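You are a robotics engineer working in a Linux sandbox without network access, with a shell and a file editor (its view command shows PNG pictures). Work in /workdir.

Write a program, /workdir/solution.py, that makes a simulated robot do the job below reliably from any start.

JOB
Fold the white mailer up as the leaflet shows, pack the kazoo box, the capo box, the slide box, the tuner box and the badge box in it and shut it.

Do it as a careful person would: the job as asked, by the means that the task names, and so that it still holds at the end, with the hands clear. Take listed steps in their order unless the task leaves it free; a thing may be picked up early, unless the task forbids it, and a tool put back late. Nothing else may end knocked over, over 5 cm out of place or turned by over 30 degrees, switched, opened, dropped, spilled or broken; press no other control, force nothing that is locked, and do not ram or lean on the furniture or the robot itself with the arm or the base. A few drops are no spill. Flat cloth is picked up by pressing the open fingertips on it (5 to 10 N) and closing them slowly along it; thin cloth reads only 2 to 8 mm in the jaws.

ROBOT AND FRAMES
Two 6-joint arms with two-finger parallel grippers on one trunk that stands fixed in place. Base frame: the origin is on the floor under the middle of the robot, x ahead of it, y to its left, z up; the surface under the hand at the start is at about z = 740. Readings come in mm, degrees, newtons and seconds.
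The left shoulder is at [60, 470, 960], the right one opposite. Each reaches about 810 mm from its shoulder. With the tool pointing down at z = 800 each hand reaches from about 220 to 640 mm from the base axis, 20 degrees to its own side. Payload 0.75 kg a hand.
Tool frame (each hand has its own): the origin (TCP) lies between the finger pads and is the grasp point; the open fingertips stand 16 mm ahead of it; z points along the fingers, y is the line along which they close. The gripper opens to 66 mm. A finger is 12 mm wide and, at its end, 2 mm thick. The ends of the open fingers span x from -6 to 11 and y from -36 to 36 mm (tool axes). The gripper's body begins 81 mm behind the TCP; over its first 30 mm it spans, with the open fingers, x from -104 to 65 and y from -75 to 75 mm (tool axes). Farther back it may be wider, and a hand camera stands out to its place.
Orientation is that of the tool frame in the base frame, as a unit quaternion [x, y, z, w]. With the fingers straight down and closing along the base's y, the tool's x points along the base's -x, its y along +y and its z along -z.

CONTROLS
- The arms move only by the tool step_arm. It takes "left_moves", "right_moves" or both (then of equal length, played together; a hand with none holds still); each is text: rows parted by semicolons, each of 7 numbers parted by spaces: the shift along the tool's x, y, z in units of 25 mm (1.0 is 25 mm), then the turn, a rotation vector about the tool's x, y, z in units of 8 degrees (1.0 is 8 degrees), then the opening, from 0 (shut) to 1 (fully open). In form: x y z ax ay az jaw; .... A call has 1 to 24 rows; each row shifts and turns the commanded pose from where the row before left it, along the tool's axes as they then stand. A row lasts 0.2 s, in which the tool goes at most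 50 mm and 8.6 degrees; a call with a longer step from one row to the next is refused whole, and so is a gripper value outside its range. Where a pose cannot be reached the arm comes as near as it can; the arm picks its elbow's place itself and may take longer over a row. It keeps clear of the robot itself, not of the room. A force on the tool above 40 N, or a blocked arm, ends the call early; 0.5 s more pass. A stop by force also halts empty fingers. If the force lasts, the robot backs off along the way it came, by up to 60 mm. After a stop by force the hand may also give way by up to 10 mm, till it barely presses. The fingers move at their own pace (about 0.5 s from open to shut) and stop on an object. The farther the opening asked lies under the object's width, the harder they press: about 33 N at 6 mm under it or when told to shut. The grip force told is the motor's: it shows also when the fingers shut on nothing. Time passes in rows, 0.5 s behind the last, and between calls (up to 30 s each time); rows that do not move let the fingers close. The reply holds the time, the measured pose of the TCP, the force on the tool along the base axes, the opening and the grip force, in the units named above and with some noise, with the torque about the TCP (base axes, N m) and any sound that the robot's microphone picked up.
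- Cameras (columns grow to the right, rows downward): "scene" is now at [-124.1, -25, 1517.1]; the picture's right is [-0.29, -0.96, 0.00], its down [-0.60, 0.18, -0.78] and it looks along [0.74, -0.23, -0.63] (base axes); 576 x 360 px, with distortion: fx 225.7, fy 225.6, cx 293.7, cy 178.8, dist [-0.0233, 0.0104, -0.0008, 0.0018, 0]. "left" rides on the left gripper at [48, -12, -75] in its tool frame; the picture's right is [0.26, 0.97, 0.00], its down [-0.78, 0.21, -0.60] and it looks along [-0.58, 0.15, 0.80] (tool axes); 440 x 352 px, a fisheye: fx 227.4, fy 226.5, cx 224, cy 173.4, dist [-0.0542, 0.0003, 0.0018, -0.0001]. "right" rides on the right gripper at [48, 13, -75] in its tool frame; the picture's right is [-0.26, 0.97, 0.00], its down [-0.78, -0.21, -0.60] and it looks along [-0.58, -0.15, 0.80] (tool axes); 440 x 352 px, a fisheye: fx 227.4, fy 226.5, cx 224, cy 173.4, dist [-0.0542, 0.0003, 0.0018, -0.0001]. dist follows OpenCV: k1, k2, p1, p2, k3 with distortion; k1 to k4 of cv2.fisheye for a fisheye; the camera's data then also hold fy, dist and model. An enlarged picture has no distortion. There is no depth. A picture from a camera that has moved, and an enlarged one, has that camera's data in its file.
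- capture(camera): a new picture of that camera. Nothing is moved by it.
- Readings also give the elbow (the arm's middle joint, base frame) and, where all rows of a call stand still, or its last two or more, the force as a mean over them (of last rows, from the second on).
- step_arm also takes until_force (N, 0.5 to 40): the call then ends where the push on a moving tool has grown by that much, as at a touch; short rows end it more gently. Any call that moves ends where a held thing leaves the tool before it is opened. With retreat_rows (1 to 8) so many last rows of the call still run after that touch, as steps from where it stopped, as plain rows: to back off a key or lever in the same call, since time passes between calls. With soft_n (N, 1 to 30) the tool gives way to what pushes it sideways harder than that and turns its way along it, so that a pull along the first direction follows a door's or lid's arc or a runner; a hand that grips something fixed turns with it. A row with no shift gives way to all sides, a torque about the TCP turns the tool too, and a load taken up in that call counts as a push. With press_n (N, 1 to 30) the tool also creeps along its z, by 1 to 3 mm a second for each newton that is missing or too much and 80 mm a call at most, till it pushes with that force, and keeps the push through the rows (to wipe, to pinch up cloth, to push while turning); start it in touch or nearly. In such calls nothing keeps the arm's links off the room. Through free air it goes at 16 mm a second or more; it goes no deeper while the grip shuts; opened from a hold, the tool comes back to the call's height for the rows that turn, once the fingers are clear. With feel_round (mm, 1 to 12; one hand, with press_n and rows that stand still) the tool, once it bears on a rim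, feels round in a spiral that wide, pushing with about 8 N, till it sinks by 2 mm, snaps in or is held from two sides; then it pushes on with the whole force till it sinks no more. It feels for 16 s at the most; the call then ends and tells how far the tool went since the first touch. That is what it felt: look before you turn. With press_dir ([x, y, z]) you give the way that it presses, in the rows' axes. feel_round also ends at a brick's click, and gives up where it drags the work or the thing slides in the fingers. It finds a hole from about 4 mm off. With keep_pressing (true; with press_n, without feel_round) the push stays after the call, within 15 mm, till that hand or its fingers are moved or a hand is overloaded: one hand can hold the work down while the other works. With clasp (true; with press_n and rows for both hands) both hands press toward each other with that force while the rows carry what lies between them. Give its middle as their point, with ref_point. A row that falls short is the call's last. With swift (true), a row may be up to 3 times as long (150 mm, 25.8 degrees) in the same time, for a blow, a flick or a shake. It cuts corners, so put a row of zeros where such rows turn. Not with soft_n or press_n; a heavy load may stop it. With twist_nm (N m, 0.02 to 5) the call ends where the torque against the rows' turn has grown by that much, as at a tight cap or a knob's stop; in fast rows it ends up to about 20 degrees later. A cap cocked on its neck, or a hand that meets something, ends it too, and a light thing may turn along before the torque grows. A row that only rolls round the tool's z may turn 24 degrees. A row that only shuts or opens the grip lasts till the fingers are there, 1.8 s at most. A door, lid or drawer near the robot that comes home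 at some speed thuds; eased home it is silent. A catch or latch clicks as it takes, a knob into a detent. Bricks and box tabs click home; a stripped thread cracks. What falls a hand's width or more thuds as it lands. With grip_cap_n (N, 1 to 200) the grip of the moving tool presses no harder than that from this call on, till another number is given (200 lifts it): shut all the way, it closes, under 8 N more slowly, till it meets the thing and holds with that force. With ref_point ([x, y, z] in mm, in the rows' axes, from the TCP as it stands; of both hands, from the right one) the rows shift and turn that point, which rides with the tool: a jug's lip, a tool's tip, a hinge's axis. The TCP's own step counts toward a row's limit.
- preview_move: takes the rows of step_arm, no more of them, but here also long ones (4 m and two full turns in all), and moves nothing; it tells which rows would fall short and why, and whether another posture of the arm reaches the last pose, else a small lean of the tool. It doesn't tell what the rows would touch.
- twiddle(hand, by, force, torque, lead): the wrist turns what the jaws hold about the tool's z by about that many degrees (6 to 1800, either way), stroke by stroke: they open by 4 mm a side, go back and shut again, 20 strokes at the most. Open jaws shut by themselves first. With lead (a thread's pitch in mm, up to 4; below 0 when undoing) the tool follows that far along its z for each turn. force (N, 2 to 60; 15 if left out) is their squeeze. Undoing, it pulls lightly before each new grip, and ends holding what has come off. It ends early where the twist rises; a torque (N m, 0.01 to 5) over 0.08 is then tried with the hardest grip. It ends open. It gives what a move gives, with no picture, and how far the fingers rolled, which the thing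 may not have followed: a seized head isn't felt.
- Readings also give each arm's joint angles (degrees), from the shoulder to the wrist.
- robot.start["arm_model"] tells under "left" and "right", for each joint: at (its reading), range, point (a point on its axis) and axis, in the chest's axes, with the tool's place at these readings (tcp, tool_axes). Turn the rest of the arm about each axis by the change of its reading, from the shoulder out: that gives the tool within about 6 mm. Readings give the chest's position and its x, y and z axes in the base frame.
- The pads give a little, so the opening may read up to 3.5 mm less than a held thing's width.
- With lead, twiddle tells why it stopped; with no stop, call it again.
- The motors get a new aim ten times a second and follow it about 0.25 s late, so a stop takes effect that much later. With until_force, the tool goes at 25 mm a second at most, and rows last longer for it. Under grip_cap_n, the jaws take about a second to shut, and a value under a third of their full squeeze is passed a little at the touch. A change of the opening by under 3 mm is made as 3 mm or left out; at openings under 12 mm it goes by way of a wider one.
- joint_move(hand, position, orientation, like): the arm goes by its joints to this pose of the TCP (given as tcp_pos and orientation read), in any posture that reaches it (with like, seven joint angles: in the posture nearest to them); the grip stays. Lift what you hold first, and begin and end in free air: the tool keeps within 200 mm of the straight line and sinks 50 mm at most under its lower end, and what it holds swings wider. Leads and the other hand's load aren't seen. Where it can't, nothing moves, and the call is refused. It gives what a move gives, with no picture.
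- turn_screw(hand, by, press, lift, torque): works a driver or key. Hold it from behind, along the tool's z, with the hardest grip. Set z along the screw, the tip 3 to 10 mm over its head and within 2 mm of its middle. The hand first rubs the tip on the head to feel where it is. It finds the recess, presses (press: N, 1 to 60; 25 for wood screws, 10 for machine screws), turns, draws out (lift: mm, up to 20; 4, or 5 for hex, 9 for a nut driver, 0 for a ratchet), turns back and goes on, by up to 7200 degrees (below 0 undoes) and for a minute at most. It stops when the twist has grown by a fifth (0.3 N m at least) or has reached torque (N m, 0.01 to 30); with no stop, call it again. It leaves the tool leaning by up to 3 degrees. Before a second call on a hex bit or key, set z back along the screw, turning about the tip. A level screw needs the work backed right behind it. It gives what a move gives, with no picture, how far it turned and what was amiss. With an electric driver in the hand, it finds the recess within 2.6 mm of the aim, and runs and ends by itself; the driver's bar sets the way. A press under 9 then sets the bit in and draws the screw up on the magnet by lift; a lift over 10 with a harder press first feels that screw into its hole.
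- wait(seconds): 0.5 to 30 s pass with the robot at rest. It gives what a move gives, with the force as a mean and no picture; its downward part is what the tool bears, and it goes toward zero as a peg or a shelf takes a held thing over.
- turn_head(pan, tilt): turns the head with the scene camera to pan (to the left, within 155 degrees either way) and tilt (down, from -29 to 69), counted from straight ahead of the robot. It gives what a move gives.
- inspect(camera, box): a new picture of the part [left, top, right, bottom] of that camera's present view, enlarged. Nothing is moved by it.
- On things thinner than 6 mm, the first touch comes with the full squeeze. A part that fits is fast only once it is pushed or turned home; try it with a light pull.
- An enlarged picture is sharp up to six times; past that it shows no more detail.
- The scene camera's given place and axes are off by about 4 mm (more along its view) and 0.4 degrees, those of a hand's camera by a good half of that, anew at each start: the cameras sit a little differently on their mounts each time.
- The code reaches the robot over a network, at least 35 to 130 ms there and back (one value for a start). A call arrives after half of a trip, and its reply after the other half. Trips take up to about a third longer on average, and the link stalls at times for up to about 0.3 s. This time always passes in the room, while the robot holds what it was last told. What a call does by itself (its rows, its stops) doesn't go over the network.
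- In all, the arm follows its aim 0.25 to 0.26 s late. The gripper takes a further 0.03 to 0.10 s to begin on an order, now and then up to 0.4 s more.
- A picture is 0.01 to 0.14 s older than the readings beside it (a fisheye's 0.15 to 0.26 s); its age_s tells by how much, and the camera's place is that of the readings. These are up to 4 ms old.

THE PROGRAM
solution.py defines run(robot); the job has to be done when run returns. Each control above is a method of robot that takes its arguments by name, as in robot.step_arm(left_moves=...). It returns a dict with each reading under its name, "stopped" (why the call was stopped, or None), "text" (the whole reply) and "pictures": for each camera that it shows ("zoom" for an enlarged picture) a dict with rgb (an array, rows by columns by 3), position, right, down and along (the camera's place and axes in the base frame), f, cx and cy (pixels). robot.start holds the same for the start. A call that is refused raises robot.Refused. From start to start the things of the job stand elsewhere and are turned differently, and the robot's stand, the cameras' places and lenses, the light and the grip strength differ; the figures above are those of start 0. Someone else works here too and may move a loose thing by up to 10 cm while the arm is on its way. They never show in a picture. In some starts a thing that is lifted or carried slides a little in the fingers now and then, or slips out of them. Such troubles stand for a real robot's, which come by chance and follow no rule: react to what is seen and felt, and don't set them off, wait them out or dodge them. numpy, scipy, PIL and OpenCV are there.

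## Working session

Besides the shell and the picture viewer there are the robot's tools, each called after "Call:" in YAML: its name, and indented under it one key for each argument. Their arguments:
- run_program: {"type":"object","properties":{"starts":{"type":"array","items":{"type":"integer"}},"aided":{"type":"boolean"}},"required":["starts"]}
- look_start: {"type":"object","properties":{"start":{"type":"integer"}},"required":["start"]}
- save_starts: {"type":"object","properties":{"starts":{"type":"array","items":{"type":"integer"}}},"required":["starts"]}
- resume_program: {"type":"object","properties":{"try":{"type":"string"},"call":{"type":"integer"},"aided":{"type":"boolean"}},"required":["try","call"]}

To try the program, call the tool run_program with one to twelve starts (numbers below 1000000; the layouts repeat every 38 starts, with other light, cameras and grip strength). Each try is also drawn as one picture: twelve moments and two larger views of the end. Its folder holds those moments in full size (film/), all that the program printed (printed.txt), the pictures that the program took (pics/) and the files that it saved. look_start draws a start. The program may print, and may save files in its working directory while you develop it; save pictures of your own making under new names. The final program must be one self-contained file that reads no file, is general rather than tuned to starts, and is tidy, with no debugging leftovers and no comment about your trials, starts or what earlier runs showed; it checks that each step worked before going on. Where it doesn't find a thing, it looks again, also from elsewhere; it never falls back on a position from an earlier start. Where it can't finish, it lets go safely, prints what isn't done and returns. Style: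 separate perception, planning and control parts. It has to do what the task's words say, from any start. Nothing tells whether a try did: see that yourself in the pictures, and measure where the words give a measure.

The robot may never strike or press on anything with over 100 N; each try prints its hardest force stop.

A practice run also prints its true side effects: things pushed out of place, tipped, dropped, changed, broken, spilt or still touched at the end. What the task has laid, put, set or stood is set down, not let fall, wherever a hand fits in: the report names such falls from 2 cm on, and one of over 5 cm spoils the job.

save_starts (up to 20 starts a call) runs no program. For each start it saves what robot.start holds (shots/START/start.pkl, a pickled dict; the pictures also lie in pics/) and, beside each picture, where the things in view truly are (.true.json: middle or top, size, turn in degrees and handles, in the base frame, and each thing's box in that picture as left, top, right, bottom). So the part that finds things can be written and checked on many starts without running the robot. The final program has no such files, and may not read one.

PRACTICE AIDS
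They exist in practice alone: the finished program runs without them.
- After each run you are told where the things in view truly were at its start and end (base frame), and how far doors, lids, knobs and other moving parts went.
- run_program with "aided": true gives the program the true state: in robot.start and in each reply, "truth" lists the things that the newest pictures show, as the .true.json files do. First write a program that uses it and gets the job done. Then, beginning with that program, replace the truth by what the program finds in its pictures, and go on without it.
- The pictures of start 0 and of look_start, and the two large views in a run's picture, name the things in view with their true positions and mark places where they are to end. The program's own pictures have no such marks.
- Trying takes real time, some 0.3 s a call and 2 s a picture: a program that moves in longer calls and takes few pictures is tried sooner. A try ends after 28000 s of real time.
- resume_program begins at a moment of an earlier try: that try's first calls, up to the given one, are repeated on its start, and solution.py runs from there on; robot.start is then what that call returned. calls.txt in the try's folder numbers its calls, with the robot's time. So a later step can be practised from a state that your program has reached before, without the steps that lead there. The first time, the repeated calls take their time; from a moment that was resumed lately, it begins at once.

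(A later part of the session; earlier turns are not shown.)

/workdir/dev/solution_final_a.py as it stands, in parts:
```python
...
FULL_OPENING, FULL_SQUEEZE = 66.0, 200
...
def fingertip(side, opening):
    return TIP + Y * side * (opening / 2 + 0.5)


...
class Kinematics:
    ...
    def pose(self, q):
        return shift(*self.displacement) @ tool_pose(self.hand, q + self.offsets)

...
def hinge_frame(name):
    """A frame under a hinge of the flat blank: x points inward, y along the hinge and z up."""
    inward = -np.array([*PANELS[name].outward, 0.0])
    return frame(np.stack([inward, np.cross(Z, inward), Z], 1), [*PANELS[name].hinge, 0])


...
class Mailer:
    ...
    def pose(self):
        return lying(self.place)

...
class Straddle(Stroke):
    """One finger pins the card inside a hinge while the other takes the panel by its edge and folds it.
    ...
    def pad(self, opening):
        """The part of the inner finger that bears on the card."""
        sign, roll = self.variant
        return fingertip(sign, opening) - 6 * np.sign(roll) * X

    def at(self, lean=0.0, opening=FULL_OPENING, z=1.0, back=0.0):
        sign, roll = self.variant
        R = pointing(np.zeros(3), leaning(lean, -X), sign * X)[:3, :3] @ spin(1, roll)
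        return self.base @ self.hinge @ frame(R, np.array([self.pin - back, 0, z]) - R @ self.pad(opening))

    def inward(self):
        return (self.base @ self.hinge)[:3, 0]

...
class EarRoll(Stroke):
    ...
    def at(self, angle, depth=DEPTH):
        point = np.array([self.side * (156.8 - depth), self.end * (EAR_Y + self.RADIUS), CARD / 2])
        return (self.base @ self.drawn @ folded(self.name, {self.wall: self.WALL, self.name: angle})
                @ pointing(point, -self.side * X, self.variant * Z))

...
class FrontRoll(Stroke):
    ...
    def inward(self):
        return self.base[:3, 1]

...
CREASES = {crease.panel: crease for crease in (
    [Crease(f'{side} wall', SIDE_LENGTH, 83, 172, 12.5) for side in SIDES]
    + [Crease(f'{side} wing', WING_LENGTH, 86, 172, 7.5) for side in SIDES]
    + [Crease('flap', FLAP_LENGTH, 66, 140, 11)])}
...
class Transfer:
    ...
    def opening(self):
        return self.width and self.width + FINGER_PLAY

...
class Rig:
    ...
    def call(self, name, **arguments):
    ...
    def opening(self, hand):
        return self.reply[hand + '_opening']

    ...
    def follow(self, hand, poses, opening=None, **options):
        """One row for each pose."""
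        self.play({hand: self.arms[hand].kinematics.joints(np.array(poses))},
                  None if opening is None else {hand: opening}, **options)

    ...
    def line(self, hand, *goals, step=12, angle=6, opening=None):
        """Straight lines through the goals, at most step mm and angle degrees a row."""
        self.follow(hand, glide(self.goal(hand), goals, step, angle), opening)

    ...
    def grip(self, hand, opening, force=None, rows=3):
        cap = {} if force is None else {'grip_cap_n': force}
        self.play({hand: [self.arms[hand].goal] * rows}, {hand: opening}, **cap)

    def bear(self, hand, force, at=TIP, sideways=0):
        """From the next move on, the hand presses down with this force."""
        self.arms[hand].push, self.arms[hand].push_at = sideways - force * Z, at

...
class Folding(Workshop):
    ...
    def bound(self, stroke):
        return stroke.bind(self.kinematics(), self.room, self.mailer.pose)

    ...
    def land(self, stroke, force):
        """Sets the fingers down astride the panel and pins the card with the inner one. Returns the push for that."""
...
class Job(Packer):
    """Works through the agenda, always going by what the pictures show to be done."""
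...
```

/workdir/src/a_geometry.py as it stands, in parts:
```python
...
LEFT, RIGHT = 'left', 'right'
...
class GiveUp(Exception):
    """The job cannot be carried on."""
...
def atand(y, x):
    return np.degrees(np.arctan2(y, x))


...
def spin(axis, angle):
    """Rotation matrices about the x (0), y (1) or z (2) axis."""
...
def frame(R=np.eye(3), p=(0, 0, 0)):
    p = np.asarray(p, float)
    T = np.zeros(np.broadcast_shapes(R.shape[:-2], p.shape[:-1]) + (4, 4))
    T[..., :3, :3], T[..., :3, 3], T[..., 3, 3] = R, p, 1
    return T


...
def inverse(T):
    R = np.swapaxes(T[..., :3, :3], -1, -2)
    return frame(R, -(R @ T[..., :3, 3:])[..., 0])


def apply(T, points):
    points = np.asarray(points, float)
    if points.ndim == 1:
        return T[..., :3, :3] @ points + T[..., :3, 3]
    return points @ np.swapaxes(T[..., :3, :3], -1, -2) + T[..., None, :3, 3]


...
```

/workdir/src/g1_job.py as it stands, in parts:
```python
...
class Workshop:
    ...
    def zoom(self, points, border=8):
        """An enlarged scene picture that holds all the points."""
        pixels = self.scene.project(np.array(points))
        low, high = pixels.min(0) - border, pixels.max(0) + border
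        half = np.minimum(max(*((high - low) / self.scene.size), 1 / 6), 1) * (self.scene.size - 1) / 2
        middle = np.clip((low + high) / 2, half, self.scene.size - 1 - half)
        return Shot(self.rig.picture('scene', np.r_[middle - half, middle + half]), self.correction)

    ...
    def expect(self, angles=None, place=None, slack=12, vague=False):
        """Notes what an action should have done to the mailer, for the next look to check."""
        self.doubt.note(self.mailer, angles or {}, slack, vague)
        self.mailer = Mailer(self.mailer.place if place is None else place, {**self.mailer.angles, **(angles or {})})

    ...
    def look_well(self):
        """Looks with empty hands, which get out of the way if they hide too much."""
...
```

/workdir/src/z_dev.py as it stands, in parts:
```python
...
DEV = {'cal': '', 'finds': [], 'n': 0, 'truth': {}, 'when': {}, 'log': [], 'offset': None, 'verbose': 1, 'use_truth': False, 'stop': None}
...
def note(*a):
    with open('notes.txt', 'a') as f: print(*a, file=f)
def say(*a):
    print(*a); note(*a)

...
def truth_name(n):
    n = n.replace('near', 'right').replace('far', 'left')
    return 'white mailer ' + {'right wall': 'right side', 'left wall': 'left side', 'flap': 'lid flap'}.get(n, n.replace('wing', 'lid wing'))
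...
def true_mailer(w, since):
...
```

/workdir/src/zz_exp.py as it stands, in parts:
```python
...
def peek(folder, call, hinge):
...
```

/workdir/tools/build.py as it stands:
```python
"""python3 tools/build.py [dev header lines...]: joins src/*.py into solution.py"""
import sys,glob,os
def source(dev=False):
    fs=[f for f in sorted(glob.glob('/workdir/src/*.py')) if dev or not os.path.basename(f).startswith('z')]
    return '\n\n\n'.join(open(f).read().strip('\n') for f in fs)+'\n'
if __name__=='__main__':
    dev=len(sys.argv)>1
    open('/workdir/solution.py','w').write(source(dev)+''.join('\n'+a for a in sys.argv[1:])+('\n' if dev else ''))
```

Call:
resume_program:
  try: "114_start97"
  call: 564
  aided: true

```text
start 97: the program ran to its end; ended at 1768 s after 715 calls; force stops 6, the hardest at 40 N; side effects: none; picture: runs/119_start97/film.png
truly, at the start (base frame, mm): white mailer middle [374.0, -350.0, 741.0], turned 154.0 degrees; kazoo box middle [401.0, 201.0, 760.0], turned 9.0 degrees; white mailer inside top [373.0, -352.0, 743.0], turned 154.0 degrees; capo box middle [408.0, 129.0, 759.0], turned 2.0 degrees; slide box middle [415.0, 56.0, 761.0], turned 11.0 degrees; tuner box middle [379.0, -25.0, 760.0], turned 3.0 degrees; badge box middle [467.0, -16.0, 758.0], turned 10.0 degrees; white mailer wall top middle [438.0, -217.0, 741.0], turned to -0.0 degrees (shut 90.0, open 0.0); white mailer front wall middle [425.0, -244.0, 741.0], turned to -0.0 degrees (shut 90.0, open 0.0); white mailer inner wall middle [451.0, -190.0, 741.0], turned to -0.0 degrees (shut 90.0, open 0.0); white mailer right front ear middle [305.0, -186.0, 741.0], turned to -0.0 degrees (shut 90.0, open 0.0); white mailer left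 front ear middle [545.0, -302.0, 741.0], turned to -0.0 degrees (shut 90.0, open 0.0); mailer leaflet middle [670.0, -249.0, 873.0], turned -88.0 degrees; order board middle [412.0, 84.0, 744.0], turned 6.0 degrees; white mailer right side middle [254.0, -292.0, 741.0], turned to 0.0 degrees (shut 90.0, open 0.0); white mailer left side middle [494.0, -408.0, 741.0], turned to 0.0 degrees (shut 90.0, open 0.0)
truly, at the end (base frame, mm): white mailer middle [383.0, -333.0, 742.0], turned -153.0 degrees; kazoo box middle [401.0, 201.0, 760.0], turned 9.0 degrees; white mailer inside top [384.0, -334.0, 743.0], turned -153.0 degrees; capo box middle [408.0, 129.0, 759.0], turned 2.0 degrees; slide box middle [415.0, 56.0, 761.0], turned 11.0 degrees; tuner box middle [379.0, -25.0, 760.0], turned 3.0 degrees; badge box middle [467.0, -16.0, 758.0], turned 10.0 degrees; white mailer right back ear middle [355.0, -454.0, 769.0], turned to 75.0 degrees (shut 90.0, open 0.0); white mailer right lid wing middle [379.0, -597.0, 745.0], turned to 9.3 degrees (shut 90.0, open 0.0); white mailer right side middle [287.0, -381.0, 768.0], turned to 88.8 degrees (shut 90.0, open 0.0); white mailer back wall middle [436.0, -438.0, 742.0], turned to -0.1 degrees (shut 90.0, open 0.0); white mailer lid middle [487.0, -539.0, 741.0], turned to 0.1 degrees (shut 90.0, open 0.0); white mailer left back ear middle [496.0, -383.0, 769.0], turned to 76.0 degrees (shut 90.0, open 0.0); white mailer wall top middle [343.0, -253.0, 795.0], turned to 79.7 degrees (shut 90.0, open 0.0); white mailer lid flap middle [535.0, -636.0, 742.0], turned to 0.5 degrees (shut 90.0, open 0.0); white mailer inner wall middle [345.0, -257.0, 770.0], turned to 99.4 degrees (shut 90.0, open 0.0)
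truly, parts that move: white mailer wall top turns from 90 (shut) to 0 (open) degrees: -0 at the start, -0 to 79.7 on the way, 79.7 at the end; white mailer front wall turns from 90 (shut) to 0 (open) degrees: -0 at the start, -0 to 89.6 on the way, 89.6 at the end; white mailer inner wall turns from 90 (shut) to 0 (open) degrees: -0 at the start, -0 to 99.7 on the way, 99.4 at the end; white mailer right front ear turns from 90 (shut) to 0 (open) degrees: -0 at the start, -0 to 89.6 on the way, 89.6 at the end; white mailer left front ear turns from 90 (shut) to 0 (open) degrees: -0 at the start, -0 to 89.6 on the way, 89.6 at the end; white mailer right side turns from 90 (shut) to 0 (open) degrees: 0 at the start, 0 to 89.2 on the way, 88.8 at the end; white mailer left side turns from 90 (shut) to 0 (open) degrees: 0 at the start, 0 to 89.2 on the way, 89.1 at the end; white mailer left back ear turns from 90 (shut) to 0 (open) degrees: 76.3 at the start, 76 to 76.3 on the way, 76 at the end
STOP call 53 stopped in row 2 (right hand): the force on the tool passed its limit at 40 N (the readings are from after the
Setback: stopped in row 2 (right hand): the force on the tool passed its limit at 40 N (the reading.
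STOP call 147 stopped in row 1 (right hand): the force on the tool passed its limit at 40 N (the readings are from after the
Setback: stopped in row 1 (right hand): the force on the tool passed its limit at 40 N (the reading.
STOP call 195 stopped in row 2 (right hand): the force on the tool passed its limit at 40 N (the readings are from after the
Setback: stopped in row 2 (right hand): the force on the tool passed its limit at 40 N (the reading.
STOP call 272 stopped in row 2 (right hand): the force on the tool passed its limit at 40 N (the readings are from after the
Setback: stopped in row 2 (right hand): the force on the tool passed its limit at 40 N (the reading.
STOP call 364 stopped in row 2 (right hand): the force on the tool passed its limit at 40 N (the readings are from after the
Setback: stopped in row 2 (right hand): the force on the tool passed its limit at 40 N (the reading.
STOP call 516 stopped in row 2 (right hand): the force on the tool passed its limit at 40 N (the readings are from after the
Setback: stopped in row 2 (right hand): the force on the tool passed its limit at 40 N (the reading.
Stopping: trials over. Not done: near wing, flap, back wall, packing the kazoo box and the capo box and the slide box and the tuner box and the badge box, lid.
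```

```bash
cd /workdir; grep "TRIAL\|move_m\|SETB" runs/119_start97/notes.txt | sed 's/TRIAL near wing //; s/fast=1 force=28 under=12 side=7//'
```

```text
sq=7.5 off=0  | a0 0.4 lv -2.0 in 12.6,2.6 out -46.2,0.2 d 57.8 g 7.8 Fz 16 | a 16.5 slip 0.3 in 13.1,2.5 out -44.1,12.7 d 57.1 g 5.3 Fz 21
sq=7.5 off=-1  | a0 1.2 lv -2.0 in 5.7,2.5 out -44.6,-0.2 d 49.3 g 5.6 Fz 8 | a 14.8 slip 0.7 in 11.0,2.7 out -36.6,10.9 d 47.3 g 7.6 Fz 13
SETBACK stopped in row 2 (right hand): the force on the tool passed its limit at 40 N (the reading
move_mailer [ 440. -219.  186.] @59 t=1042
sq=10 off=0  | a0 1.4 lv -1.5 in 13.9,2.6 out -45.6,0.6 d 58.5 g 9.5 Fz 18 | a 17.4 slip 0.0 in 14.0,2.7 out -43.7,12.8 d 57.5 g 9.0 Fz 21
sq=10 off=-1  | a0 2.0 lv -2.0 in 5.7,2.4 out -46.2,-0.3 d 51.0 g 5.2 Fz 6 | a 13.0 slip 2.7 in 9.7,2.7 out -36.8,10.8 d 46.2 g 3.9 Fz 11
sq=13 off=0  | a0 2.9 lv -2.0 in 11.2,2.5 out -45.2,0.2 d 55.4 g 12.4 Fz 18 | a 17.8 slip 0.4 in 14.5,2.9 out -40.5,12.0 d 54.7 g 10.2 Fz 12
SETBACK stopped in row 1 (right hand): the force on the tool passed its limit at 40 N (the reading
move_mailer [ 395. -345.  202.] @153 t=1148
sq=13 off=-1  | a0 2.4 lv -1.5 in 9.8,2.5 out -47.2,-0.2 d 56.1 g 8.0 Fz 16 | a 19.4 slip -0.1 in 9.9,2.4 out -44.6,12.6 d 54.4 g 11.2 Fz 27
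SETBACK stopped in row 2 (right hand): the force on the tool passed its limit at 40 N (the reading
sq=7.5 off=0  | a0 3.3 lv -2.0 in 12.5,2.7 out -45.2,0.5 d 56.8 g 6.9 Fz 17 | a 18.8 slip 0.0 in 13.3,2.6 out -43.0,12.3 d 56.1 g 4.7 Fz 17
sq=7.5 off=-1  | a0 3.6 lv -2.0 in 5.2,2.5 out -49.1,-0.2 d 53.4 g 6.6 Fz 12 | a 19.4 slip 0.6 in 8.7,2.8 out -43.9,12.4 d 52.4 g 9.4 Fz 22
sq=10 off=0  | a0 4.4 lv -2.0 in 12.6,2.5 out -44.7,0.3 d 56.4 g 7.1 Fz 20 | a 20.3 slip 0.2 in 12.6,2.6 out -42.9,12.6 d 55.4 g 8.9 Fz 25
SETBACK stopped in row 2 (right hand): the force on the tool passed its limit at 40 N (the reading
move_mailer [ 365. -360.  208.] @278 t=1292
sq=10 off=-1  | a0 5.3 lv -2.0 in 5.4,2.5 out -52.3,-0.3 d 56.8 g 8.0 Fz 21 | a 16.3 slip 3.3 in 9.2,2.5 out -41.3,11.4 d 50.3 g 10.0 Fz 22
sq=13 off=0  | a0 5.9 lv -2.0 in 12.5,2.6 out -44.8,0.3 d 56.4 g 13.1 Fz 19 | a 21.2 slip 0.0 in 13.4,2.6 out -42.6,12.0 d 55.8 g 12.7 Fz 20
sq=13 off=-1  | a0 5.9 lv -2.0 in 7.1,2.6 out -48.3,-0.2 d 54.4 g 8.6 Fz 19 | a 22.9 slip -0.1 in 6.6,2.5 out -46.1,12.5 d 52.7 g 12.7 Fz 30
SETBACK stopped in row 2 (right hand): the force on the tool passed its limit at 40 N (the reading
sq=7.5 off=0  | a0 6.8 lv -1.5 in 13.8,2.5 out -44.6,0.9 d 57.5 g 9.2 Fz 22 | a 22.2 slip -0.0 in 13.9,2.5 out -42.6,12.6 d 56.4 g 5.4 Fz 24
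sq=7.5 off=-1  | a0 7.1 lv -2.0 in 8.1,2.7 out -52.6,-0.2 d 59.8 g 5.6 Fz 19 | a 18.2 slip 3.7 in 11.1,2.6 out -43.2,12.0 d 54.1 g 7.3 Fz 21
move_mailer [ 350. -360.  214.] @422 t=1449
sq=10 off=0  | a0 7.7 lv -1.5 in 14.9,2.7 out -44.5,0.7 d 58.5 g 8.8 Fz 19 | a 24.0 slip 0.1 in 15.0,2.9 out -42.2,13.2 d 57.1 g 9.1 Fz 22
sq=10 off=-1  | a0 8.3 lv -2.0 in 7.6,2.5 out -54.3,-0.3 d 60.9 g 7.9 Fz 23 | a 19.9 slip 3.4 in 10.1,2.6 out -43.8,11.9 d 53.7 g 9.1 Fz 25
sq=13 off=0  | a0 8.4 lv -1.5 in 13.7,2.8 out -44.1,1.0 d 56.8 g 13.2 Fz 22 | a 24.3 slip -0.2 in 13.6,2.9 out -42.3,12.9 d 55.8 g 11.7 Fz 24
SETBACK stopped in row 2 (right hand): the force on the tool passed its limit at 40 N (the reading
sq=13 off=-1  | a0 8.2 lv -2.0 in 4.1,2.5 out -51.2,-0.3 d 54.4 g 6.4 Fz 22 | a 23.5 slip 0.2 in 10.4,2.8 out -40.6,11.5 d 50.7 g 12.9 Fz 20
move_mailer [ 365. -330.  208.] @548 t=1590
sq=7.5 off=0  | a0 8.4 lv -1.5 in 12.7,2.6 out -44.3,1.1 d 56.1 g 5.1 Fz 19 | a 24.2 slip -0.4 in 12.8,2.6 out -42.3,12.7 d 55.1 g 7.1 Fz 21
sq=7.5 off=-1  | a0 8.5 lv -2.0 in 8.4,2.3 out -53.4,-0.5 d 60.9 g 6.0 Fz 21 | a 20.3 slip 3.5 in 10.9,2.4 out -44.4,12.0 d 55.1 g 7.6 Fz 27
sq=10 off=0  | a0 9.2 lv -2.0 in 11.1,2.7 out -44.3,0.6 d 54.4 g 9.0 Fz 17 | a 24.3 slip -0.2 in 13.3,2.7 out -40.3,11.9 d 53.4 g 7.9 Fz 20
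sq=10 off=-1  | a0 8.6 lv -2.0 in 8.2,2.5 out -47.8,-0.2 d 55.1 g 2.4 Fz 12 | a 24.3 slip 0.2 in 11.1,2.7 out -42.1,11.8 d 53.0 g 9.2 Fz 18
sq=13 off=0  | a0 8.8 lv -1.5 in 12.5,2.6 out -44.9,0.9 d 56.4 g 12.1 Fz 20 | a 24.6 slip -0.2 in 12.5,2.7 out -43.0,12.8 d 55.4 g 11.0 Fz 22
sq=13 off=-1  | a0 9.0 lv -2.0 in 4.8,2.7 out -48.5,-0.1 d 52.4 g 11.1 Fz 15 | a 25.0 slip -0.4 in 4.7,2.4 out -45.7,11.7 d 50.3 g 13.7 Fz 28
```

```bash
cd /workdir; ls runs/117_start97/pics runs/118_start97/pics; python3 - <<'E'
import cv2,glob,numpy as np
ims=[]
for r in ('117','118'):
    z=cv2.imread(sorted(glob.glob(f'runs/{r}_start97/pics/*zoom.png'))[-1]); h=cv2.imread(sorted(glob.glob(f'runs/{r}_start97/pics/*right.png'))[-1])
    ims.append(np.hstack([cv2.resize(z,(768,480)),cv2.resize(h,(600,480))]))
cv2.imwrite('view/a.png',np.vstack(ims))
E
grep -n "WING_LENGTH =\|CARD =\|SIDE_LENGTH" src/a_geometry.py src/c_mailer.py | head -4; grep -n "def fingertip" -A6 src/b_arms.py
```

```text
runs/117_start97/pics:
643_scene.json
643_scene.png
644_zoom.json
644_zoom.png
645_right.json
645_right.png

runs/118_start97/pics:
645_scene.json
645_scene.png
646_zoom.json
646_zoom.png
647_right.json
647_right.png
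src/c_mailer.py:7:CARD = 3.0
src/c_mailer.py:10:SIDE_LENGTH, WING_LENGTH, FLAP_LENGTH, ROLL_LENGTH = 52.3, 44.1, 46.0, 58.0
src/c_mailer.py:38:    wall = [(SIDE_X, -EAR_Y), (SIDE_X + SIDE_LENGTH, -EAR_Y), (SIDE_X + SIDE_LENGTH, EAR_Y), (SIDE_X, EAR_Y)]
106:def fingertip(side, opening):
107-    return TIP + Y * side * (opening / 2 + 0.5)
108-
109-
110-@dataclass
111-class Kinematics:
112-    """One arm's map between joint readings and where its tool really is."""
```

View /workdir/view/a.png

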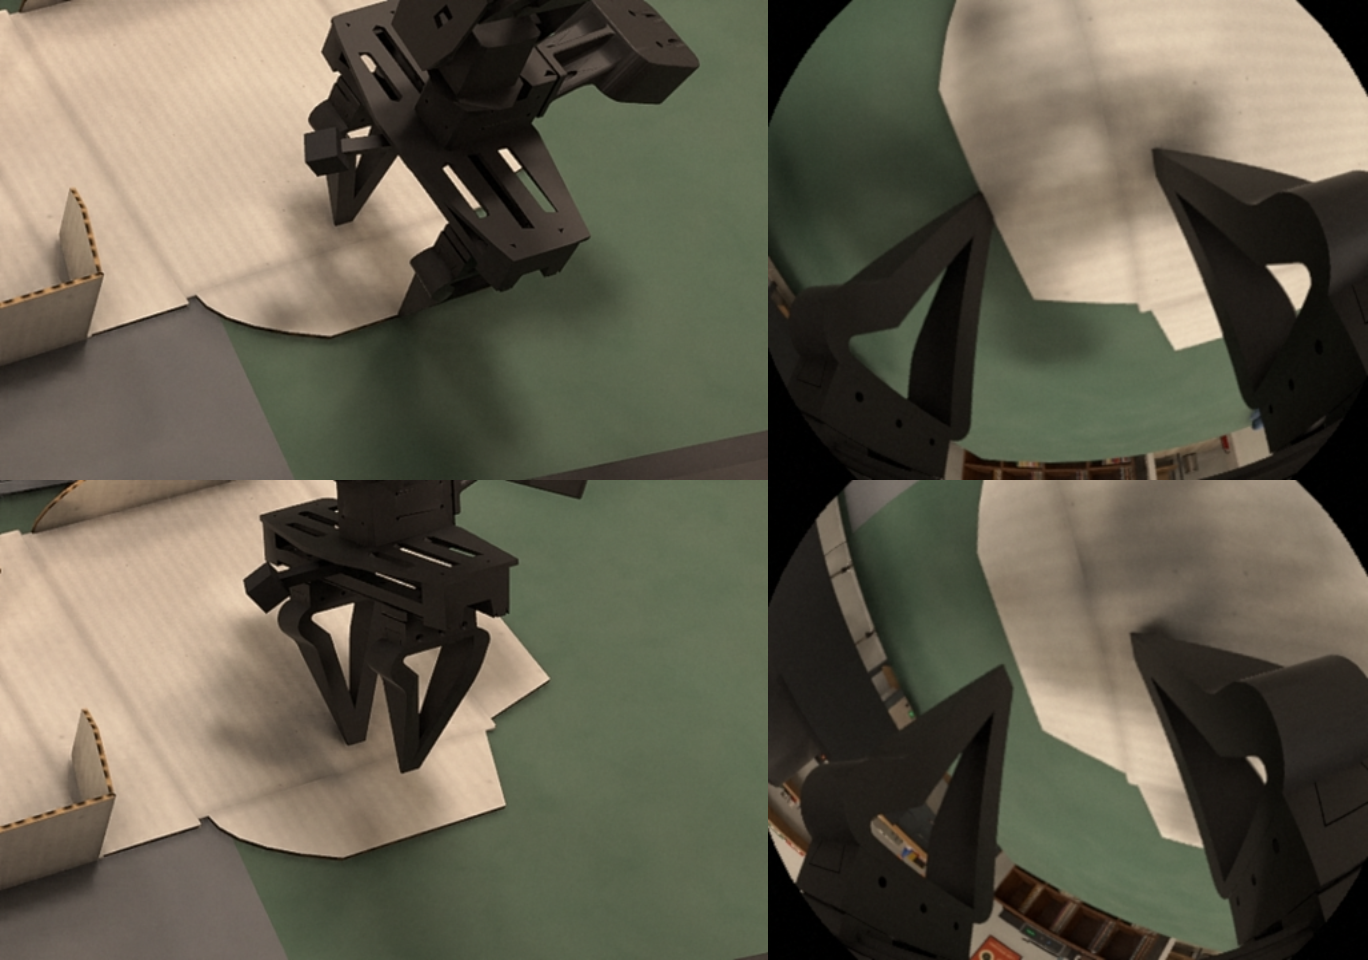

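```bash
cd /workdir; grep -n "joint_move" runs/114_start97/calls.txt; awk 'NR>505 && NR<566' runs/114_start97/calls.txt | awk '{printf "%s:%s:%s ",$1,$2,substr($4,1,2)}'; echo; grep -c . runs/114_start97/calls.txt; cat runs/114_start97/printed.txt | head -3; grep -h "joint_move" runs/11[34]_*/calls.txt | head -40 | tr '\n' ';'; grep -l "refused" runs/*/notes.txt | head
```

```text
1:1 1.8 s joint_move
3:3 3.8 s joint_move
190:190 312.6 s joint_move
192:192 316.8 s joint_move
211:211 346.0 s joint_move
506:870.0:st 507:870.8:st 508:871.6:st 509:873.6:st 510:879.7:st 511:883.0:st 512:887.7:st 513:890.1:st 514:890.2:in 515:890.3:in 516:890.9:ca 517:892.0:st 518:893.7:st 519:894.5:st 520:895.3:st 521:897.7:st 522:898.5:st 523:899.4:st 524:901.4:st 525:906.9:st 526:909.7:st 527:915.2:st 528:916.4:st 529:918.8:st 530:918.9:in 531:919.0:in 532:919.5:ca 533:920.7:st 534:922.1:st 535:922.9:st 536:923.7:st 537:926.5:st 538:927.6:st 539:928.4:st 540:929.2:st 541:935.2:st 542:939.9:st 543:945.3:st 544:946.9:st 545:949.4:st 546:949.5:in 547:949.5:in 548:950.0:ca 549:956.3:st 550:957.7:st 551:957.8:in 552:957.9:in 553:959.3:st 554:960.1:st 555:960.9:st 556:962.3:st 557:964.5:st 558:967.3:st 559:968.1:st 560:968.9:st 561:970.4:st 562:972.2:st 563:972.3:in 564:972.4:in 565:978.3:st 
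838
Setback: the far wall stands at 79 degrees only.
Setback: the near wing stands at -2 degrees only.
Setback: the near wing stands at -1 degrees only.
1 2.2 s joint_move;3 4.1 s joint_move;191 314.4 s joint_move;222 367.2 s joint_move;337 575.0 s joint_move;458 817.5 s joint_move;1 2.1 s joint_move;3 4.3 s joint_move;200 334.2 s joint_move;203 336.6 s joint_move;1 2.2 s joint_move;3 4.1 s joint_move;189 317.4 s joint_move;468 822.7 s joint_move;470 824.8 s joint_move;473 828.0 s joint_move;737 1239.4 s joint_move;1 2.3 s joint_move;3 4.4 s joint_move;315 516.5 s joint_move;454 786.2 s joint_move;1 1.8 s joint_move;3 4.0 s joint_move;469 814.0 s joint_move;621 1053.1 s joint_move;1 2.3 s joint_move;3 4.8 s joint_move;682 1183.5 s joint_move;1 1.6 s joint_move;3 3.6 s joint_move;1 1.7 s joint_move;3 3.6 s joint_move;488 793.2 s joint_move;644 1090.8 s joint_move;656 1110.2 s joint_move;1 1.8 s joint_move;3 3.7 s joint_move;179 310.4 s joint_move;1 1.8 s joint_move;3 4.0 s joint_move;
```

```bash
cd /workdir; cat >> src/zz_exp.py <<'E'
def peek_lift(folder, call, hinge):
    peek(folder, call, hinge); first = Job.carry_out
    def carry_out(w):
        first(w); rig = w.rig; m, _, _ = true_mailer(w, 0); F = DEV['offset'] @ m.pose @ hinge_frame(hinge); P = inverse(F) @ rig.pose(RIGHT); d = rig.opening(RIGHT)
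        s = 1 if apply(P, fingertip(1, d))[0] > 0 else -1; turn = P[:3, :3].T @ Y
        for i in range(8):
            r = rig.call('step_arm', right_moves='0 0 0 %f %f %f %f' % (*turn * 1.5 / 8, 45 / 66), ref_point=list(fingertip(s, d)), grip_cap_n=7.5); rig.call('capture', camera='right')
            P = inverse(F) @ rig.pose(RIGHT); e = rig.opening(RIGHT)
            say(s, 'lean %.1f' % atand(-P[0, 2], -P[2, 2]), [apply(P, fingertip(k, e)) for k in (s, -s)], e, r['right_finger_force'], F[:3, :3].T @ r['right_contact_force'], DEV['truth'][truth_name(hinge)]['now'])
    Job.carry_out = carry_out
E
python3 tools/build.py "peek_lift('115_start97',645,'near wing')"
```

```text
(no output)
```

Call:
resume_program:
  try: "114_start97"
  call: 586
  aided: true

```text
start 97: the program ran to its end; ended at 1008 s after 19 calls; force stops 0; side effects: fanbox lid is still touched; picture: runs/120_start97/film.png
truly, at the start (base frame, mm): white mailer middle [374.0, -350.0, 741.0], turned 154.0 degrees; kazoo box middle [401.0, 201.0, 760.0], turned 9.0 degrees; white mailer inside top [373.0, -352.0, 743.0], turned 154.0 degrees; capo box middle [408.0, 129.0, 759.0], turned 2.0 degrees; slide box middle [415.0, 56.0, 761.0], turned 11.0 degrees; tuner box middle [379.0, -25.0, 760.0], turned 3.0 degrees; badge box middle [467.0, -16.0, 758.0], turned 10.0 degrees; white mailer wall top middle [438.0, -217.0, 741.0], turned to -0.0 degrees (shut 90.0, open 0.0); white mailer front wall middle [425.0, -244.0, 741.0], turned to -0.0 degrees (shut 90.0, open 0.0); white mailer inner wall middle [451.0, -190.0, 741.0], turned to -0.0 degrees (shut 90.0, open 0.0); white mailer right front ear middle [305.0, -186.0, 741.0], turned to -0.0 degrees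 (shut 90.0, open 0.0); white mailer left front ear middle [545.0, -302.0, 741.0], turned to -0.0 degrees (shut 90.0, open 0.0); mailer leaflet middle [670.0, -249.0, 873.0], turned -88.0 degrees; order board middle [412.0, 84.0, 744.0], turned 6.0 degrees; white mailer right side middle [254.0, -292.0, 741.0], turned to 0.0 degrees (shut 90.0, open 0.0); white mailer left side middle [494.0, -408.0, 741.0], turned to 0.0 degrees (shut 90.0, open 0.0)
truly, at the end (base frame, mm): white mailer middle [430.0, -190.0, 742.0], turned -173.0 degrees; kazoo box middle [401.0, 201.0, 760.0], turned 9.0 degrees; white mailer inside top [431.0, -191.0, 743.0], turned -173.0 degrees; capo box middle [408.0, 129.0, 759.0], turned 2.0 degrees; slide box middle [415.0, 56.0, 761.0], turned 11.0 degrees; tuner box middle [379.0, -25.0, 760.0], turned 3.0 degrees; badge box middle [467.0, -16.0, 758.0], turned 10.0 degrees; white mailer right lid wing middle [338.0, -438.0, 741.0], turned to 0.1 degrees (shut 90.0, open 0.0); white mailer lid middle [459.0, -419.0, 741.0], turned to 0.1 degrees (shut 90.0, open 0.0); white mailer lid flap middle [473.0, -527.0, 742.0], turned to 0.3 degrees (shut 90.0, open 0.0); white mailer right back ear middle [364.0, -294.0, 768.0], turned to 75.1 degrees (shut 90.0, open 0.0); white mailer back wall middle [445.0, -307.0, 742.0], turned to -0.1 degrees (shut 90.0, open 0.0); white mailer left lid wing middle [561.0, -410.0, 762.0], turned to 89.2 degrees (shut 90.0, open 0.0); white mailer left back ear middle [520.0, -274.0, 769.0], turned to 76.3 degrees (shut 90.0, open 0.0); white mailer right side middle [324.0, -203.0, 768.0], turned to 89.2 degrees (shut 90.0, open 0.0); white mailer left side middle [537.0, -176.0, 768.0], turned to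 88.7 degrees (shut 90.0, open 0.0)
truly, parts that move: white mailer wall top turns from 90 (shut) to 0 (open) degrees: -0 at the start, -0 to -0 on the way, -0 at the end; white mailer front wall turns from 90 (shut) to 0 (open) degrees: -0 at the start, -0 to -0 on the way, -0 at the end; white mailer inner wall turns from 90 (shut) to 0 (open) degrees: -0 at the start, -0 to -0 on the way, -0 at the end; white mailer right front ear turns from 90 (shut) to 0 (open) degrees: -0 at the start, -0 to -0 on the way, -0 at the end; white mailer left front ear turns from 90 (shut) to 0 (open) degrees: -0 at the start, -0 to -0 on the way, -0 at the end; white mailer right side turns from 90 (shut) to 0 (open) degrees: 0 at the start, 0 to 89.2 on the way, 89.2 at the end; white mailer left side turns from 90 (shut) to 0 (open) degrees: 0 at the start, 0 to 88.7 on the way, 88.7 at the end; white mailer right lid wing turns from 90 (shut) to 0 (open) degrees: 0.4 at the start, 0.1 to 11.5 on the way, 0.1 at the end
lean -1.9 roll 0.1 [array([14.5,  0.5,  2.6]), array([-44. ,   0.3,   0.7])] 57.5 7.3 [-5.  -2.8 12.9] [ 432.  -190.   187.4] 0 0.4 [  4.1  18.5 134.6  -0.6  27.3  84.2]
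1 lean -0.6 [array([14.2,  0.6,  2.5]), array([-43.9,   0.3,   1.9])] 57.1 7.1 [-7.2 -2.3 11.9] 2.0
1 lean 0.7 [array([14.2,  0.6,  2.7]), array([-43.9,   0.3,   3.5])] 57.1 6.5 [-8.7 -0.9 15.4] 3.9
1 lean 2.3 [array([14.4,  0.3,  2.6]), array([-43.7,   0. ,   4.9])] 57.1 6.9 [-9.5 -0.4 16.5] 5.8
1 lean 3.8 [array([14.2,  0.6,  2.6]), array([-43.8,   0.3,   6.4])] 57.1 5.9 [-10.1   0.7  16.2] 7.7
1 lean 5.4 [array([14.2,  0.5,  2.6]), array([-43.4,   0.3,   8.1])] 56.8 5.6 [-10.5  -1.2  16.2] 9.8
1 lean 6.7 [array([14.1,  0.5,  2.6]), array([-43.3,   0.2,   9.4])] 56.8 6.2 [-10.5  -2.   17.2] 11.5
1 lean 8.3 [array([12.5,  0.5,  2.7]), array([-37.3,   0.2,  10. ])] 49.3 0.1 [-1.  -1.3 14.1] 0.1
1 lean 9.7 [array([11.5,  0.8,  2.9]), array([-35.4,   0.5,  10.9])] 46.6 0.6 [-3.9  0.  12.8] 0.1
The mailer is folded, packed and shut.
The tabs of the front wall were pressed, but not heard to click home.
```

```bash
cd /workdir; for f in $(ls -d runs/0[2-9]*/solution.py | awk 'NR%6==0'); do echo -n "$(echo $f | cut -c6-8): "; grep -h "wing.*WING_LENGTH, [0-9]\|squeeze *=\|cap *=" $f | head -2 | cut -c1-150 | tr '\n' '|'; echo; done | uniq -f1 | head -20
sed -i "s/def peek_lift(folder, call, hinge):/def peek_lift(folder, call, hinge, cap=7.5):/; s/for i in range(8):\$/for i in range(8):/; s/\*turn \* 1.5 \/ 8, 45 \/ 66), ref_point=list(fingertip(s, d)), grip_cap_n=7.5)/*turn * 3 * (i > 0) \/ 8, 42 \/ 66), ref_point=list(fingertip(s, d)), grip_cap_n=cap)/" src/zz_exp.py; python3 tools/build.py "peek_lift('115_start97',645,'near wing',11)"
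```

```text
024: 
060:         cap = {} if force is None else {'grip_cap_n': force}|
064:     + [Crease(f'{side} wing', WING_LENGTH, 86, 172, 7.5, 18) for side in SIDES]|        cap = {} if force is None else {'grip_cap_n': force}|
070:     + [Crease(f'{side} wing', WING_LENGTH, 86, 172, 7.5) for side in SIDES]|        cap = {} if force is None else {'grip_cap_n': force}|
```

Call:
resume_program:
  try: "114_start97"
  call: 586
  aided: true

```text
start 97: the program ran to its end; ended at 1014 s after 19 calls; force stops 0; side effects: fanbox lid is still touched; picture: runs/121_start97/film.png
truly, at the start (base frame, mm): white mailer middle [374.0, -350.0, 741.0], turned 154.0 degrees; kazoo box middle [401.0, 201.0, 760.0], turned 9.0 degrees; white mailer inside top [373.0, -352.0, 743.0], turned 154.0 degrees; capo box middle [408.0, 129.0, 759.0], turned 2.0 degrees; slide box middle [415.0, 56.0, 761.0], turned 11.0 degrees; tuner box middle [379.0, -25.0, 760.0], turned 3.0 degrees; badge box middle [467.0, -16.0, 758.0], turned 10.0 degrees; white mailer wall top middle [438.0, -217.0, 741.0], turned to -0.0 degrees (shut 90.0, open 0.0); white mailer front wall middle [425.0, -244.0, 741.0], turned to -0.0 degrees (shut 90.0, open 0.0); white mailer inner wall middle [451.0, -190.0, 741.0], turned to -0.0 degrees (shut 90.0, open 0.0); white mailer right front ear middle [305.0, -186.0, 741.0], turned to -0.0 degrees (shut 90.0, open 0.0); white mailer left front ear middle [545.0, -302.0, 741.0], turned to -0.0 degrees (shut 90.0, open 0.0); mailer leaflet middle [670.0, -249.0, 873.0], turned -88.0 degrees; order board middle [412.0, 84.0, 744.0], turned 6.0 degrees; white mailer right side middle [254.0, -292.0, 741.0], turned to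 0.0 degrees (shut 90.0, open 0.0); white mailer left side middle [494.0, -408.0, 741.0], turned to 0.0 degrees (shut 90.0, open 0.0)
truly, at the end (base frame, mm): white mailer middle [430.0, -190.0, 742.0], turned -173.0 degrees; kazoo box middle [401.0, 201.0, 760.0], turned 9.0 degrees; white mailer inside top [430.0, -192.0, 743.0], turned -173.0 degrees; capo box middle [408.0, 129.0, 759.0], turned 2.0 degrees; slide box middle [415.0, 56.0, 761.0], turned 11.0 degrees; tuner box middle [379.0, -25.0, 760.0], turned 3.0 degrees; badge box middle [467.0, -16.0, 758.0], turned 10.0 degrees; white mailer right lid wing middle [337.0, -438.0, 741.0], turned to 0.1 degrees (shut 90.0, open 0.0); white mailer lid middle [458.0, -419.0, 741.0], turned to 0.0 degrees (shut 90.0, open 0.0); white mailer lid flap middle [471.0, -527.0, 742.0], turned to 0.3 degrees (shut 90.0, open 0.0); white mailer right back ear middle [364.0, -294.0, 768.0], turned to 75.1 degrees (shut 90.0, open 0.0); white mailer back wall middle [445.0, -307.0, 742.0], turned to -0.0 degrees (shut 90.0, open 0.0); white mailer left lid wing middle [560.0, -410.0, 762.0], turned to 89.2 degrees (shut 90.0, open 0.0); white mailer left back ear middle [520.0, -275.0, 769.0], turned to 76.3 degrees (shut 90.0, open 0.0); white mailer right side middle [324.0, -203.0, 768.0], turned to 89.2 degrees (shut 90.0, open 0.0); white mailer left side middle [536.0, -177.0, 768.0], turned to 88.7 degrees (shut 90.0, open 0.0)
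truly, parts that move: white mailer wall top turns from 90 (shut) to 0 (open) degrees: -0 at the start, -0 to -0 on the way, -0 at the end; white mailer front wall turns from 90 (shut) to 0 (open) degrees: -0 at the start, -0 to -0 on the way, -0 at the end; white mailer inner wall turns from 90 (shut) to 0 (open) degrees: -0 at the start, -0 to -0 on the way, -0 at the end; white mailer right front ear turns from 90 (shut) to 0 (open) degrees: -0 at the start, -0 to -0 on the way, -0 at the end; white mailer left front ear turns from 90 (shut) to 0 (open) degrees: -0 at the start, -0 to -0 on the way, -0 at the end; white mailer right side turns from 90 (shut) to 0 (open) degrees: 0 at the start, 0 to 89.2 on the way, 89.2 at the end; white mailer left side turns from 90 (shut) to 0 (open) degrees: 0 at the start, 0 to 88.7 on the way, 88.7 at the end; white mailer right lid wing turns from 90 (shut) to 0 (open) degrees: 0.4 at the start, 0.1 to 12 on the way, 0.1 at the end
lean -1.9 roll 0.1 [array([14.5,  0.5,  2.6]), array([-44. ,   0.3,   0.7])] 57.5 7.3 [-5.  -2.8 12.9] [ 432.  -190.   187.4] 0 0.4 [  4.1  18.5 134.6  -0.6  27.3  84.2]
1 lean -1.8 [array([14.1,  0.5,  2.5]), array([-44. ,   0.3,   0.7])] 57.1 9.5 [-3.9 -1.9 17.3] 0.4
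1 lean 1.0 [array([14.2,  0.5,  2.6]), array([-43.9,   0.2,   3.6])] 57.1 9.3 [-9.5 -1.2 16.3] 4.1
1 lean 3.8 [array([14.2,  0.4,  2.6]), array([-43.5,   0.1,   6.4])] 56.8 8.7 [-8.9 -0.4 16.3] 7.9
1 lean 7.1 [array([14.3,  0.5,  2.8]), array([-42.7,   0.2,   9.9])] 56.4 8.8 [-11.   -1.2  16.9] 12.0
1 lean 9.8 [array([12.8,  0.7,  2.8]), array([-38.2,   0.4,  11.6])] 50.7 0.1 [-6.9 -1.1 14.7] 0.1
1 lean 12.4 [array([10.2,  1. ,  2.8]), array([-32. ,   0.7,  12. ])] 42.2 0.1 [-4.1 -1.2 13.3] 0.1
1 lean 15.6 [array([10.1,  1. ,  2.8]), array([-31.5,   0.8,  14.5])] 42.2 0.3 [-2.2  0.4 12.9] 0.1
1 lean 18.3 [array([10.1,  1.1,  3.1]), array([-30.9,   0.8,  16.7])] 42.2 0.5 [-2.4 -1.9 12.5] 0.1
The mailer is folded, packed and shut.
The tabs of the front wall were pressed, but not heard to click home.
```

```bash
cd /workdir; cat >> src/zz_exp.py <<'E'
def hold_trials(settings, top=6.1):
    todo = list(settings)
    def fold(w, name):
        if not todo: raise GiveUp('trials over')
        s = dict(dict(sign=1, roll=0, off=0, yaw=0, force=24), **todo.pop(0))
        rig, crease = w.rig, CREASES[name]
        def tips():
            P = inverse(w.mailer.pose @ hinge_frame(name)) @ rig.pose(RIGHT); d = rig.opening(RIGHT)
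            return sorted([apply(P, fingertip(k, d))[[0, 2]] for k in (1, -1)], key=lambda p: -p[0]), d
        stroke = w.bound(Straddle(crease, 0)); chosen = stroke.variant; stroke.variant = s['sign'], s['roll']; a0 = DEV['truth'][truth_name(name)]['now']
        stroke.hinge = stroke.hinge @ frame(spin(2, s['yaw']), np.zeros(3))
        stroke.path = [p for p in stroke.path if p[0] <= top]
        press = w.land(stroke, s['force']); lean0 = stroke.path[0][0] - 1.5
        if s['off']: rig.follow(RIGHT, [stroke.at(lean0 + s['off'])])
        path = np.array(stroke.path)
        rig.bear(RIGHT, press, stroke.pad(FULL_OPENING - 5), 7 * stroke.inward())
        rig.grip(RIGHT, 45, 7.5, rows=7); r = rig.reply; t0, d0 = tips()
        rig.follow(RIGHT, [stroke.at(*step) for step in path], 45, grip_cap_n=13); t1, d1 = tips()
        rig.call('capture', camera='right'); a = DEV['truth'][truth_name(name)]['now']; gs = [rig.reply['right_finger_force']]
        for cap in (10, 8, 6.5, 5.5, 4.5, 3.5, 2.5):
            if a < a0 + 3 or rig.opening(RIGHT) < d1 - 1.5: break
            rig.grip(RIGHT, 45, cap, rows=2); gs.append(rig.reply['right_finger_force'])
        note('TRIAL', chosen, ' '.join('%s=%s' % kv for kv in s.items()), '| a0 %.1f lv %.1f in %.1f,%.1f out %.1f,%.1f d %.1f g %.1f Fz %.0f | a %.1f d %.1f->%.1f' % (a0, lean0, *t0[0], *t0[1], d0, r['right_finger_force'], r['right_contact_force'][2], a, d1, rig.opening(RIGHT)), *gs)
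        rig.bear(RIGHT, 0.5 * press, stroke.pad(FULL_OPENING)); rig.follow(RIGHT, [stroke.at(path[-1][0], k) for k in (60, 63, 66, 66)], [60, 63, 66, 66], grip_cap_n=30); rig.bear(RIGHT, 0)
        rig.line(RIGHT, stroke.at(5, z=6, back=2), stroke.at(5, z=100, back=4), opening=FULL_OPENING)
        w.expect(); w.look_well()
    Job.fold = fold
E
python3 tools/build.py "adopt('115_start97',645)" "hold_trials([dict(sign=g,off=o,roll=r,yaw=y) for g,r,y in ((1,0,0),(-1,0,0),(1,8,0),(1,-8,0),(1,0,4),(1,0,-4)) for o in (0,.5,1)])"
```

```text
(no output)
```

Call:
resume_program:
  try: "114_start97"
  call: 564
  aided: true

```text
start 97: the program ran to its end; ended at 1648 s after 605 calls; force stops 4, the hardest at 40 N; side effects: none; picture: runs/122_start97/film.png
truly, at the start (base frame, mm): white mailer middle [374.0, -350.0, 741.0], turned 154.0 degrees; kazoo box middle [401.0, 201.0, 760.0], turned 9.0 degrees; white mailer inside top [373.0, -352.0, 743.0], turned 154.0 degrees; capo box middle [408.0, 129.0, 759.0], turned 2.0 degrees; slide box middle [415.0, 56.0, 761.0], turned 11.0 degrees; tuner box middle [379.0, -25.0, 760.0], turned 3.0 degrees; badge box middle [467.0, -16.0, 758.0], turned 10.0 degrees; white mailer wall top middle [438.0, -217.0, 741.0], turned to -0.0 degrees (shut 90.0, open 0.0); white mailer front wall middle [425.0, -244.0, 741.0], turned to -0.0 degrees (shut 90.0, open 0.0); white mailer inner wall middle [451.0, -190.0, 741.0], turned to -0.0 degrees (shut 90.0, open 0.0); white mailer right front ear middle [305.0, -186.0, 741.0], turned to -0.0 degrees (shut 90.0, open 0.0); white mailer left front ear middle [545.0, -302.0, 741.0], turned to -0.0 degrees (shut 90.0, open 0.0); mailer leaflet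 middle [670.0, -249.0, 873.0], turned -88.0 degrees; order board middle [412.0, 84.0, 744.0], turned 6.0 degrees; white mailer right side middle [254.0, -292.0, 741.0], turned to 0.0 degrees (shut 90.0, open 0.0); white mailer left side middle [494.0, -408.0, 741.0], turned to 0.0 degrees (shut 90.0, open 0.0)
truly, at the end (base frame, mm): white mailer middle [370.0, -361.0, 742.0], turned -152.0 degrees; kazoo box middle [401.0, 201.0, 760.0], turned 9.0 degrees; white mailer inside top [371.0, -362.0, 743.0], turned -152.0 degrees; capo box middle [408.0, 129.0, 759.0], turned 2.0 degrees; slide box middle [415.0, 56.0, 761.0], turned 11.0 degrees; tuner box middle [379.0, -25.0, 760.0], turned 3.0 degrees; badge box middle [467.0, -16.0, 758.0], turned 10.0 degrees; white mailer right back ear middle [345.0, -482.0, 769.0], turned to 75.0 degrees (shut 90.0, open 0.0); white mailer right side middle [275.0, -410.0, 768.0], turned to 88.7 degrees (shut 90.0, open 0.0); white mailer right lid wing middle [370.0, -626.0, 742.0], turned to 0.3 degrees (shut 90.0, open 0.0); white mailer back wall middle [425.0, -466.0, 742.0], turned to -0.0 degrees (shut 90.0, open 0.0); white mailer lid middle [477.0, -566.0, 741.0], turned to 0.0 degrees (shut 90.0, open 0.0); white mailer wall top middle [329.0, -282.0, 795.0], turned to 79.7 degrees (shut 90.0, open 0.0); white mailer left back ear middle [484.0, -409.0, 769.0], turned to 76.0 degrees (shut 90.0, open 0.0); white mailer inner wall middle [331.0, -285.0, 770.0], turned to 99.4 degrees (shut 90.0, open 0.0); white mailer front wall middle [328.0, -279.0, 768.0], turned to 89.6 degrees (shut 90.0, open 0.0)
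truly, parts that move: white mailer wall top turns from 90 (shut) to 0 (open) degrees: -0 at the start, -0 to 79.7 on the way, 79.7 at the end; white mailer front wall turns from 90 (shut) to 0 (open) degrees: -0 at the start, -0 to 89.6 on the way, 89.6 at the end; white mailer inner wall turns from 90 (shut) to 0 (open) degrees: -0 at the start, -0 to 99.7 on the way, 99.4 at the end; white mailer right front ear turns from 90 (shut) to 0 (open) degrees: -0 at the start, -0 to 89.6 on the way, 89.6 at the end; white mailer left front ear turns from 90 (shut) to 0 (open) degrees: -0 at the start, -0 to 89.6 on the way, 89.6 at the end; white mailer right side turns from 90 (shut) to 0 (open) degrees: 0 at the start, 0 to 89.2 on the way, 88.7 at the end; white mailer left side turns from 90 (shut) to 0 (open) degrees: 0 at the start, 0 to 88.7 on the way, 88.7 at the end; white mailer left back ear turns from 90 (shut) to 0 (open) degrees: 76.3 at the start, 76 to 76.3 on the way, 76 at the end
STOP call 36 stopped in row 1 (right hand): the force on the tool passed its limit at 40 N (the readings are from after the
Setback: stopped in row 1 (right hand): the force on the tool passed its limit at 40 N (the reading.
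STOP call 197 stopped in row 2 (right hand): the force on the tool passed its limit at 40 N (the readings are from after the
Setback: stopped in row 2 (right hand): the force on the tool passed its limit at 40 N (the reading.
STOP call 280 stopped in row 2 (right hand): the force on the tool passed its limit at 40 N (the readings are from after the
Setback: stopped in row 2 (right hand): the force on the tool passed its limit at 40 N (the reading.
STOP call 492 stopped in row 2 (right hand): the force on the tool passed its limit at 40 N (the readings are from after the
Setback: stopped in row 2 (right hand): the force on the tool passed its limit at 40 N (the reading.
Stopping: trials over. Not done: near wing, flap, back wall, packing the kazoo box and the capo box and the slide box and the tuner box and the badge box, lid.
```

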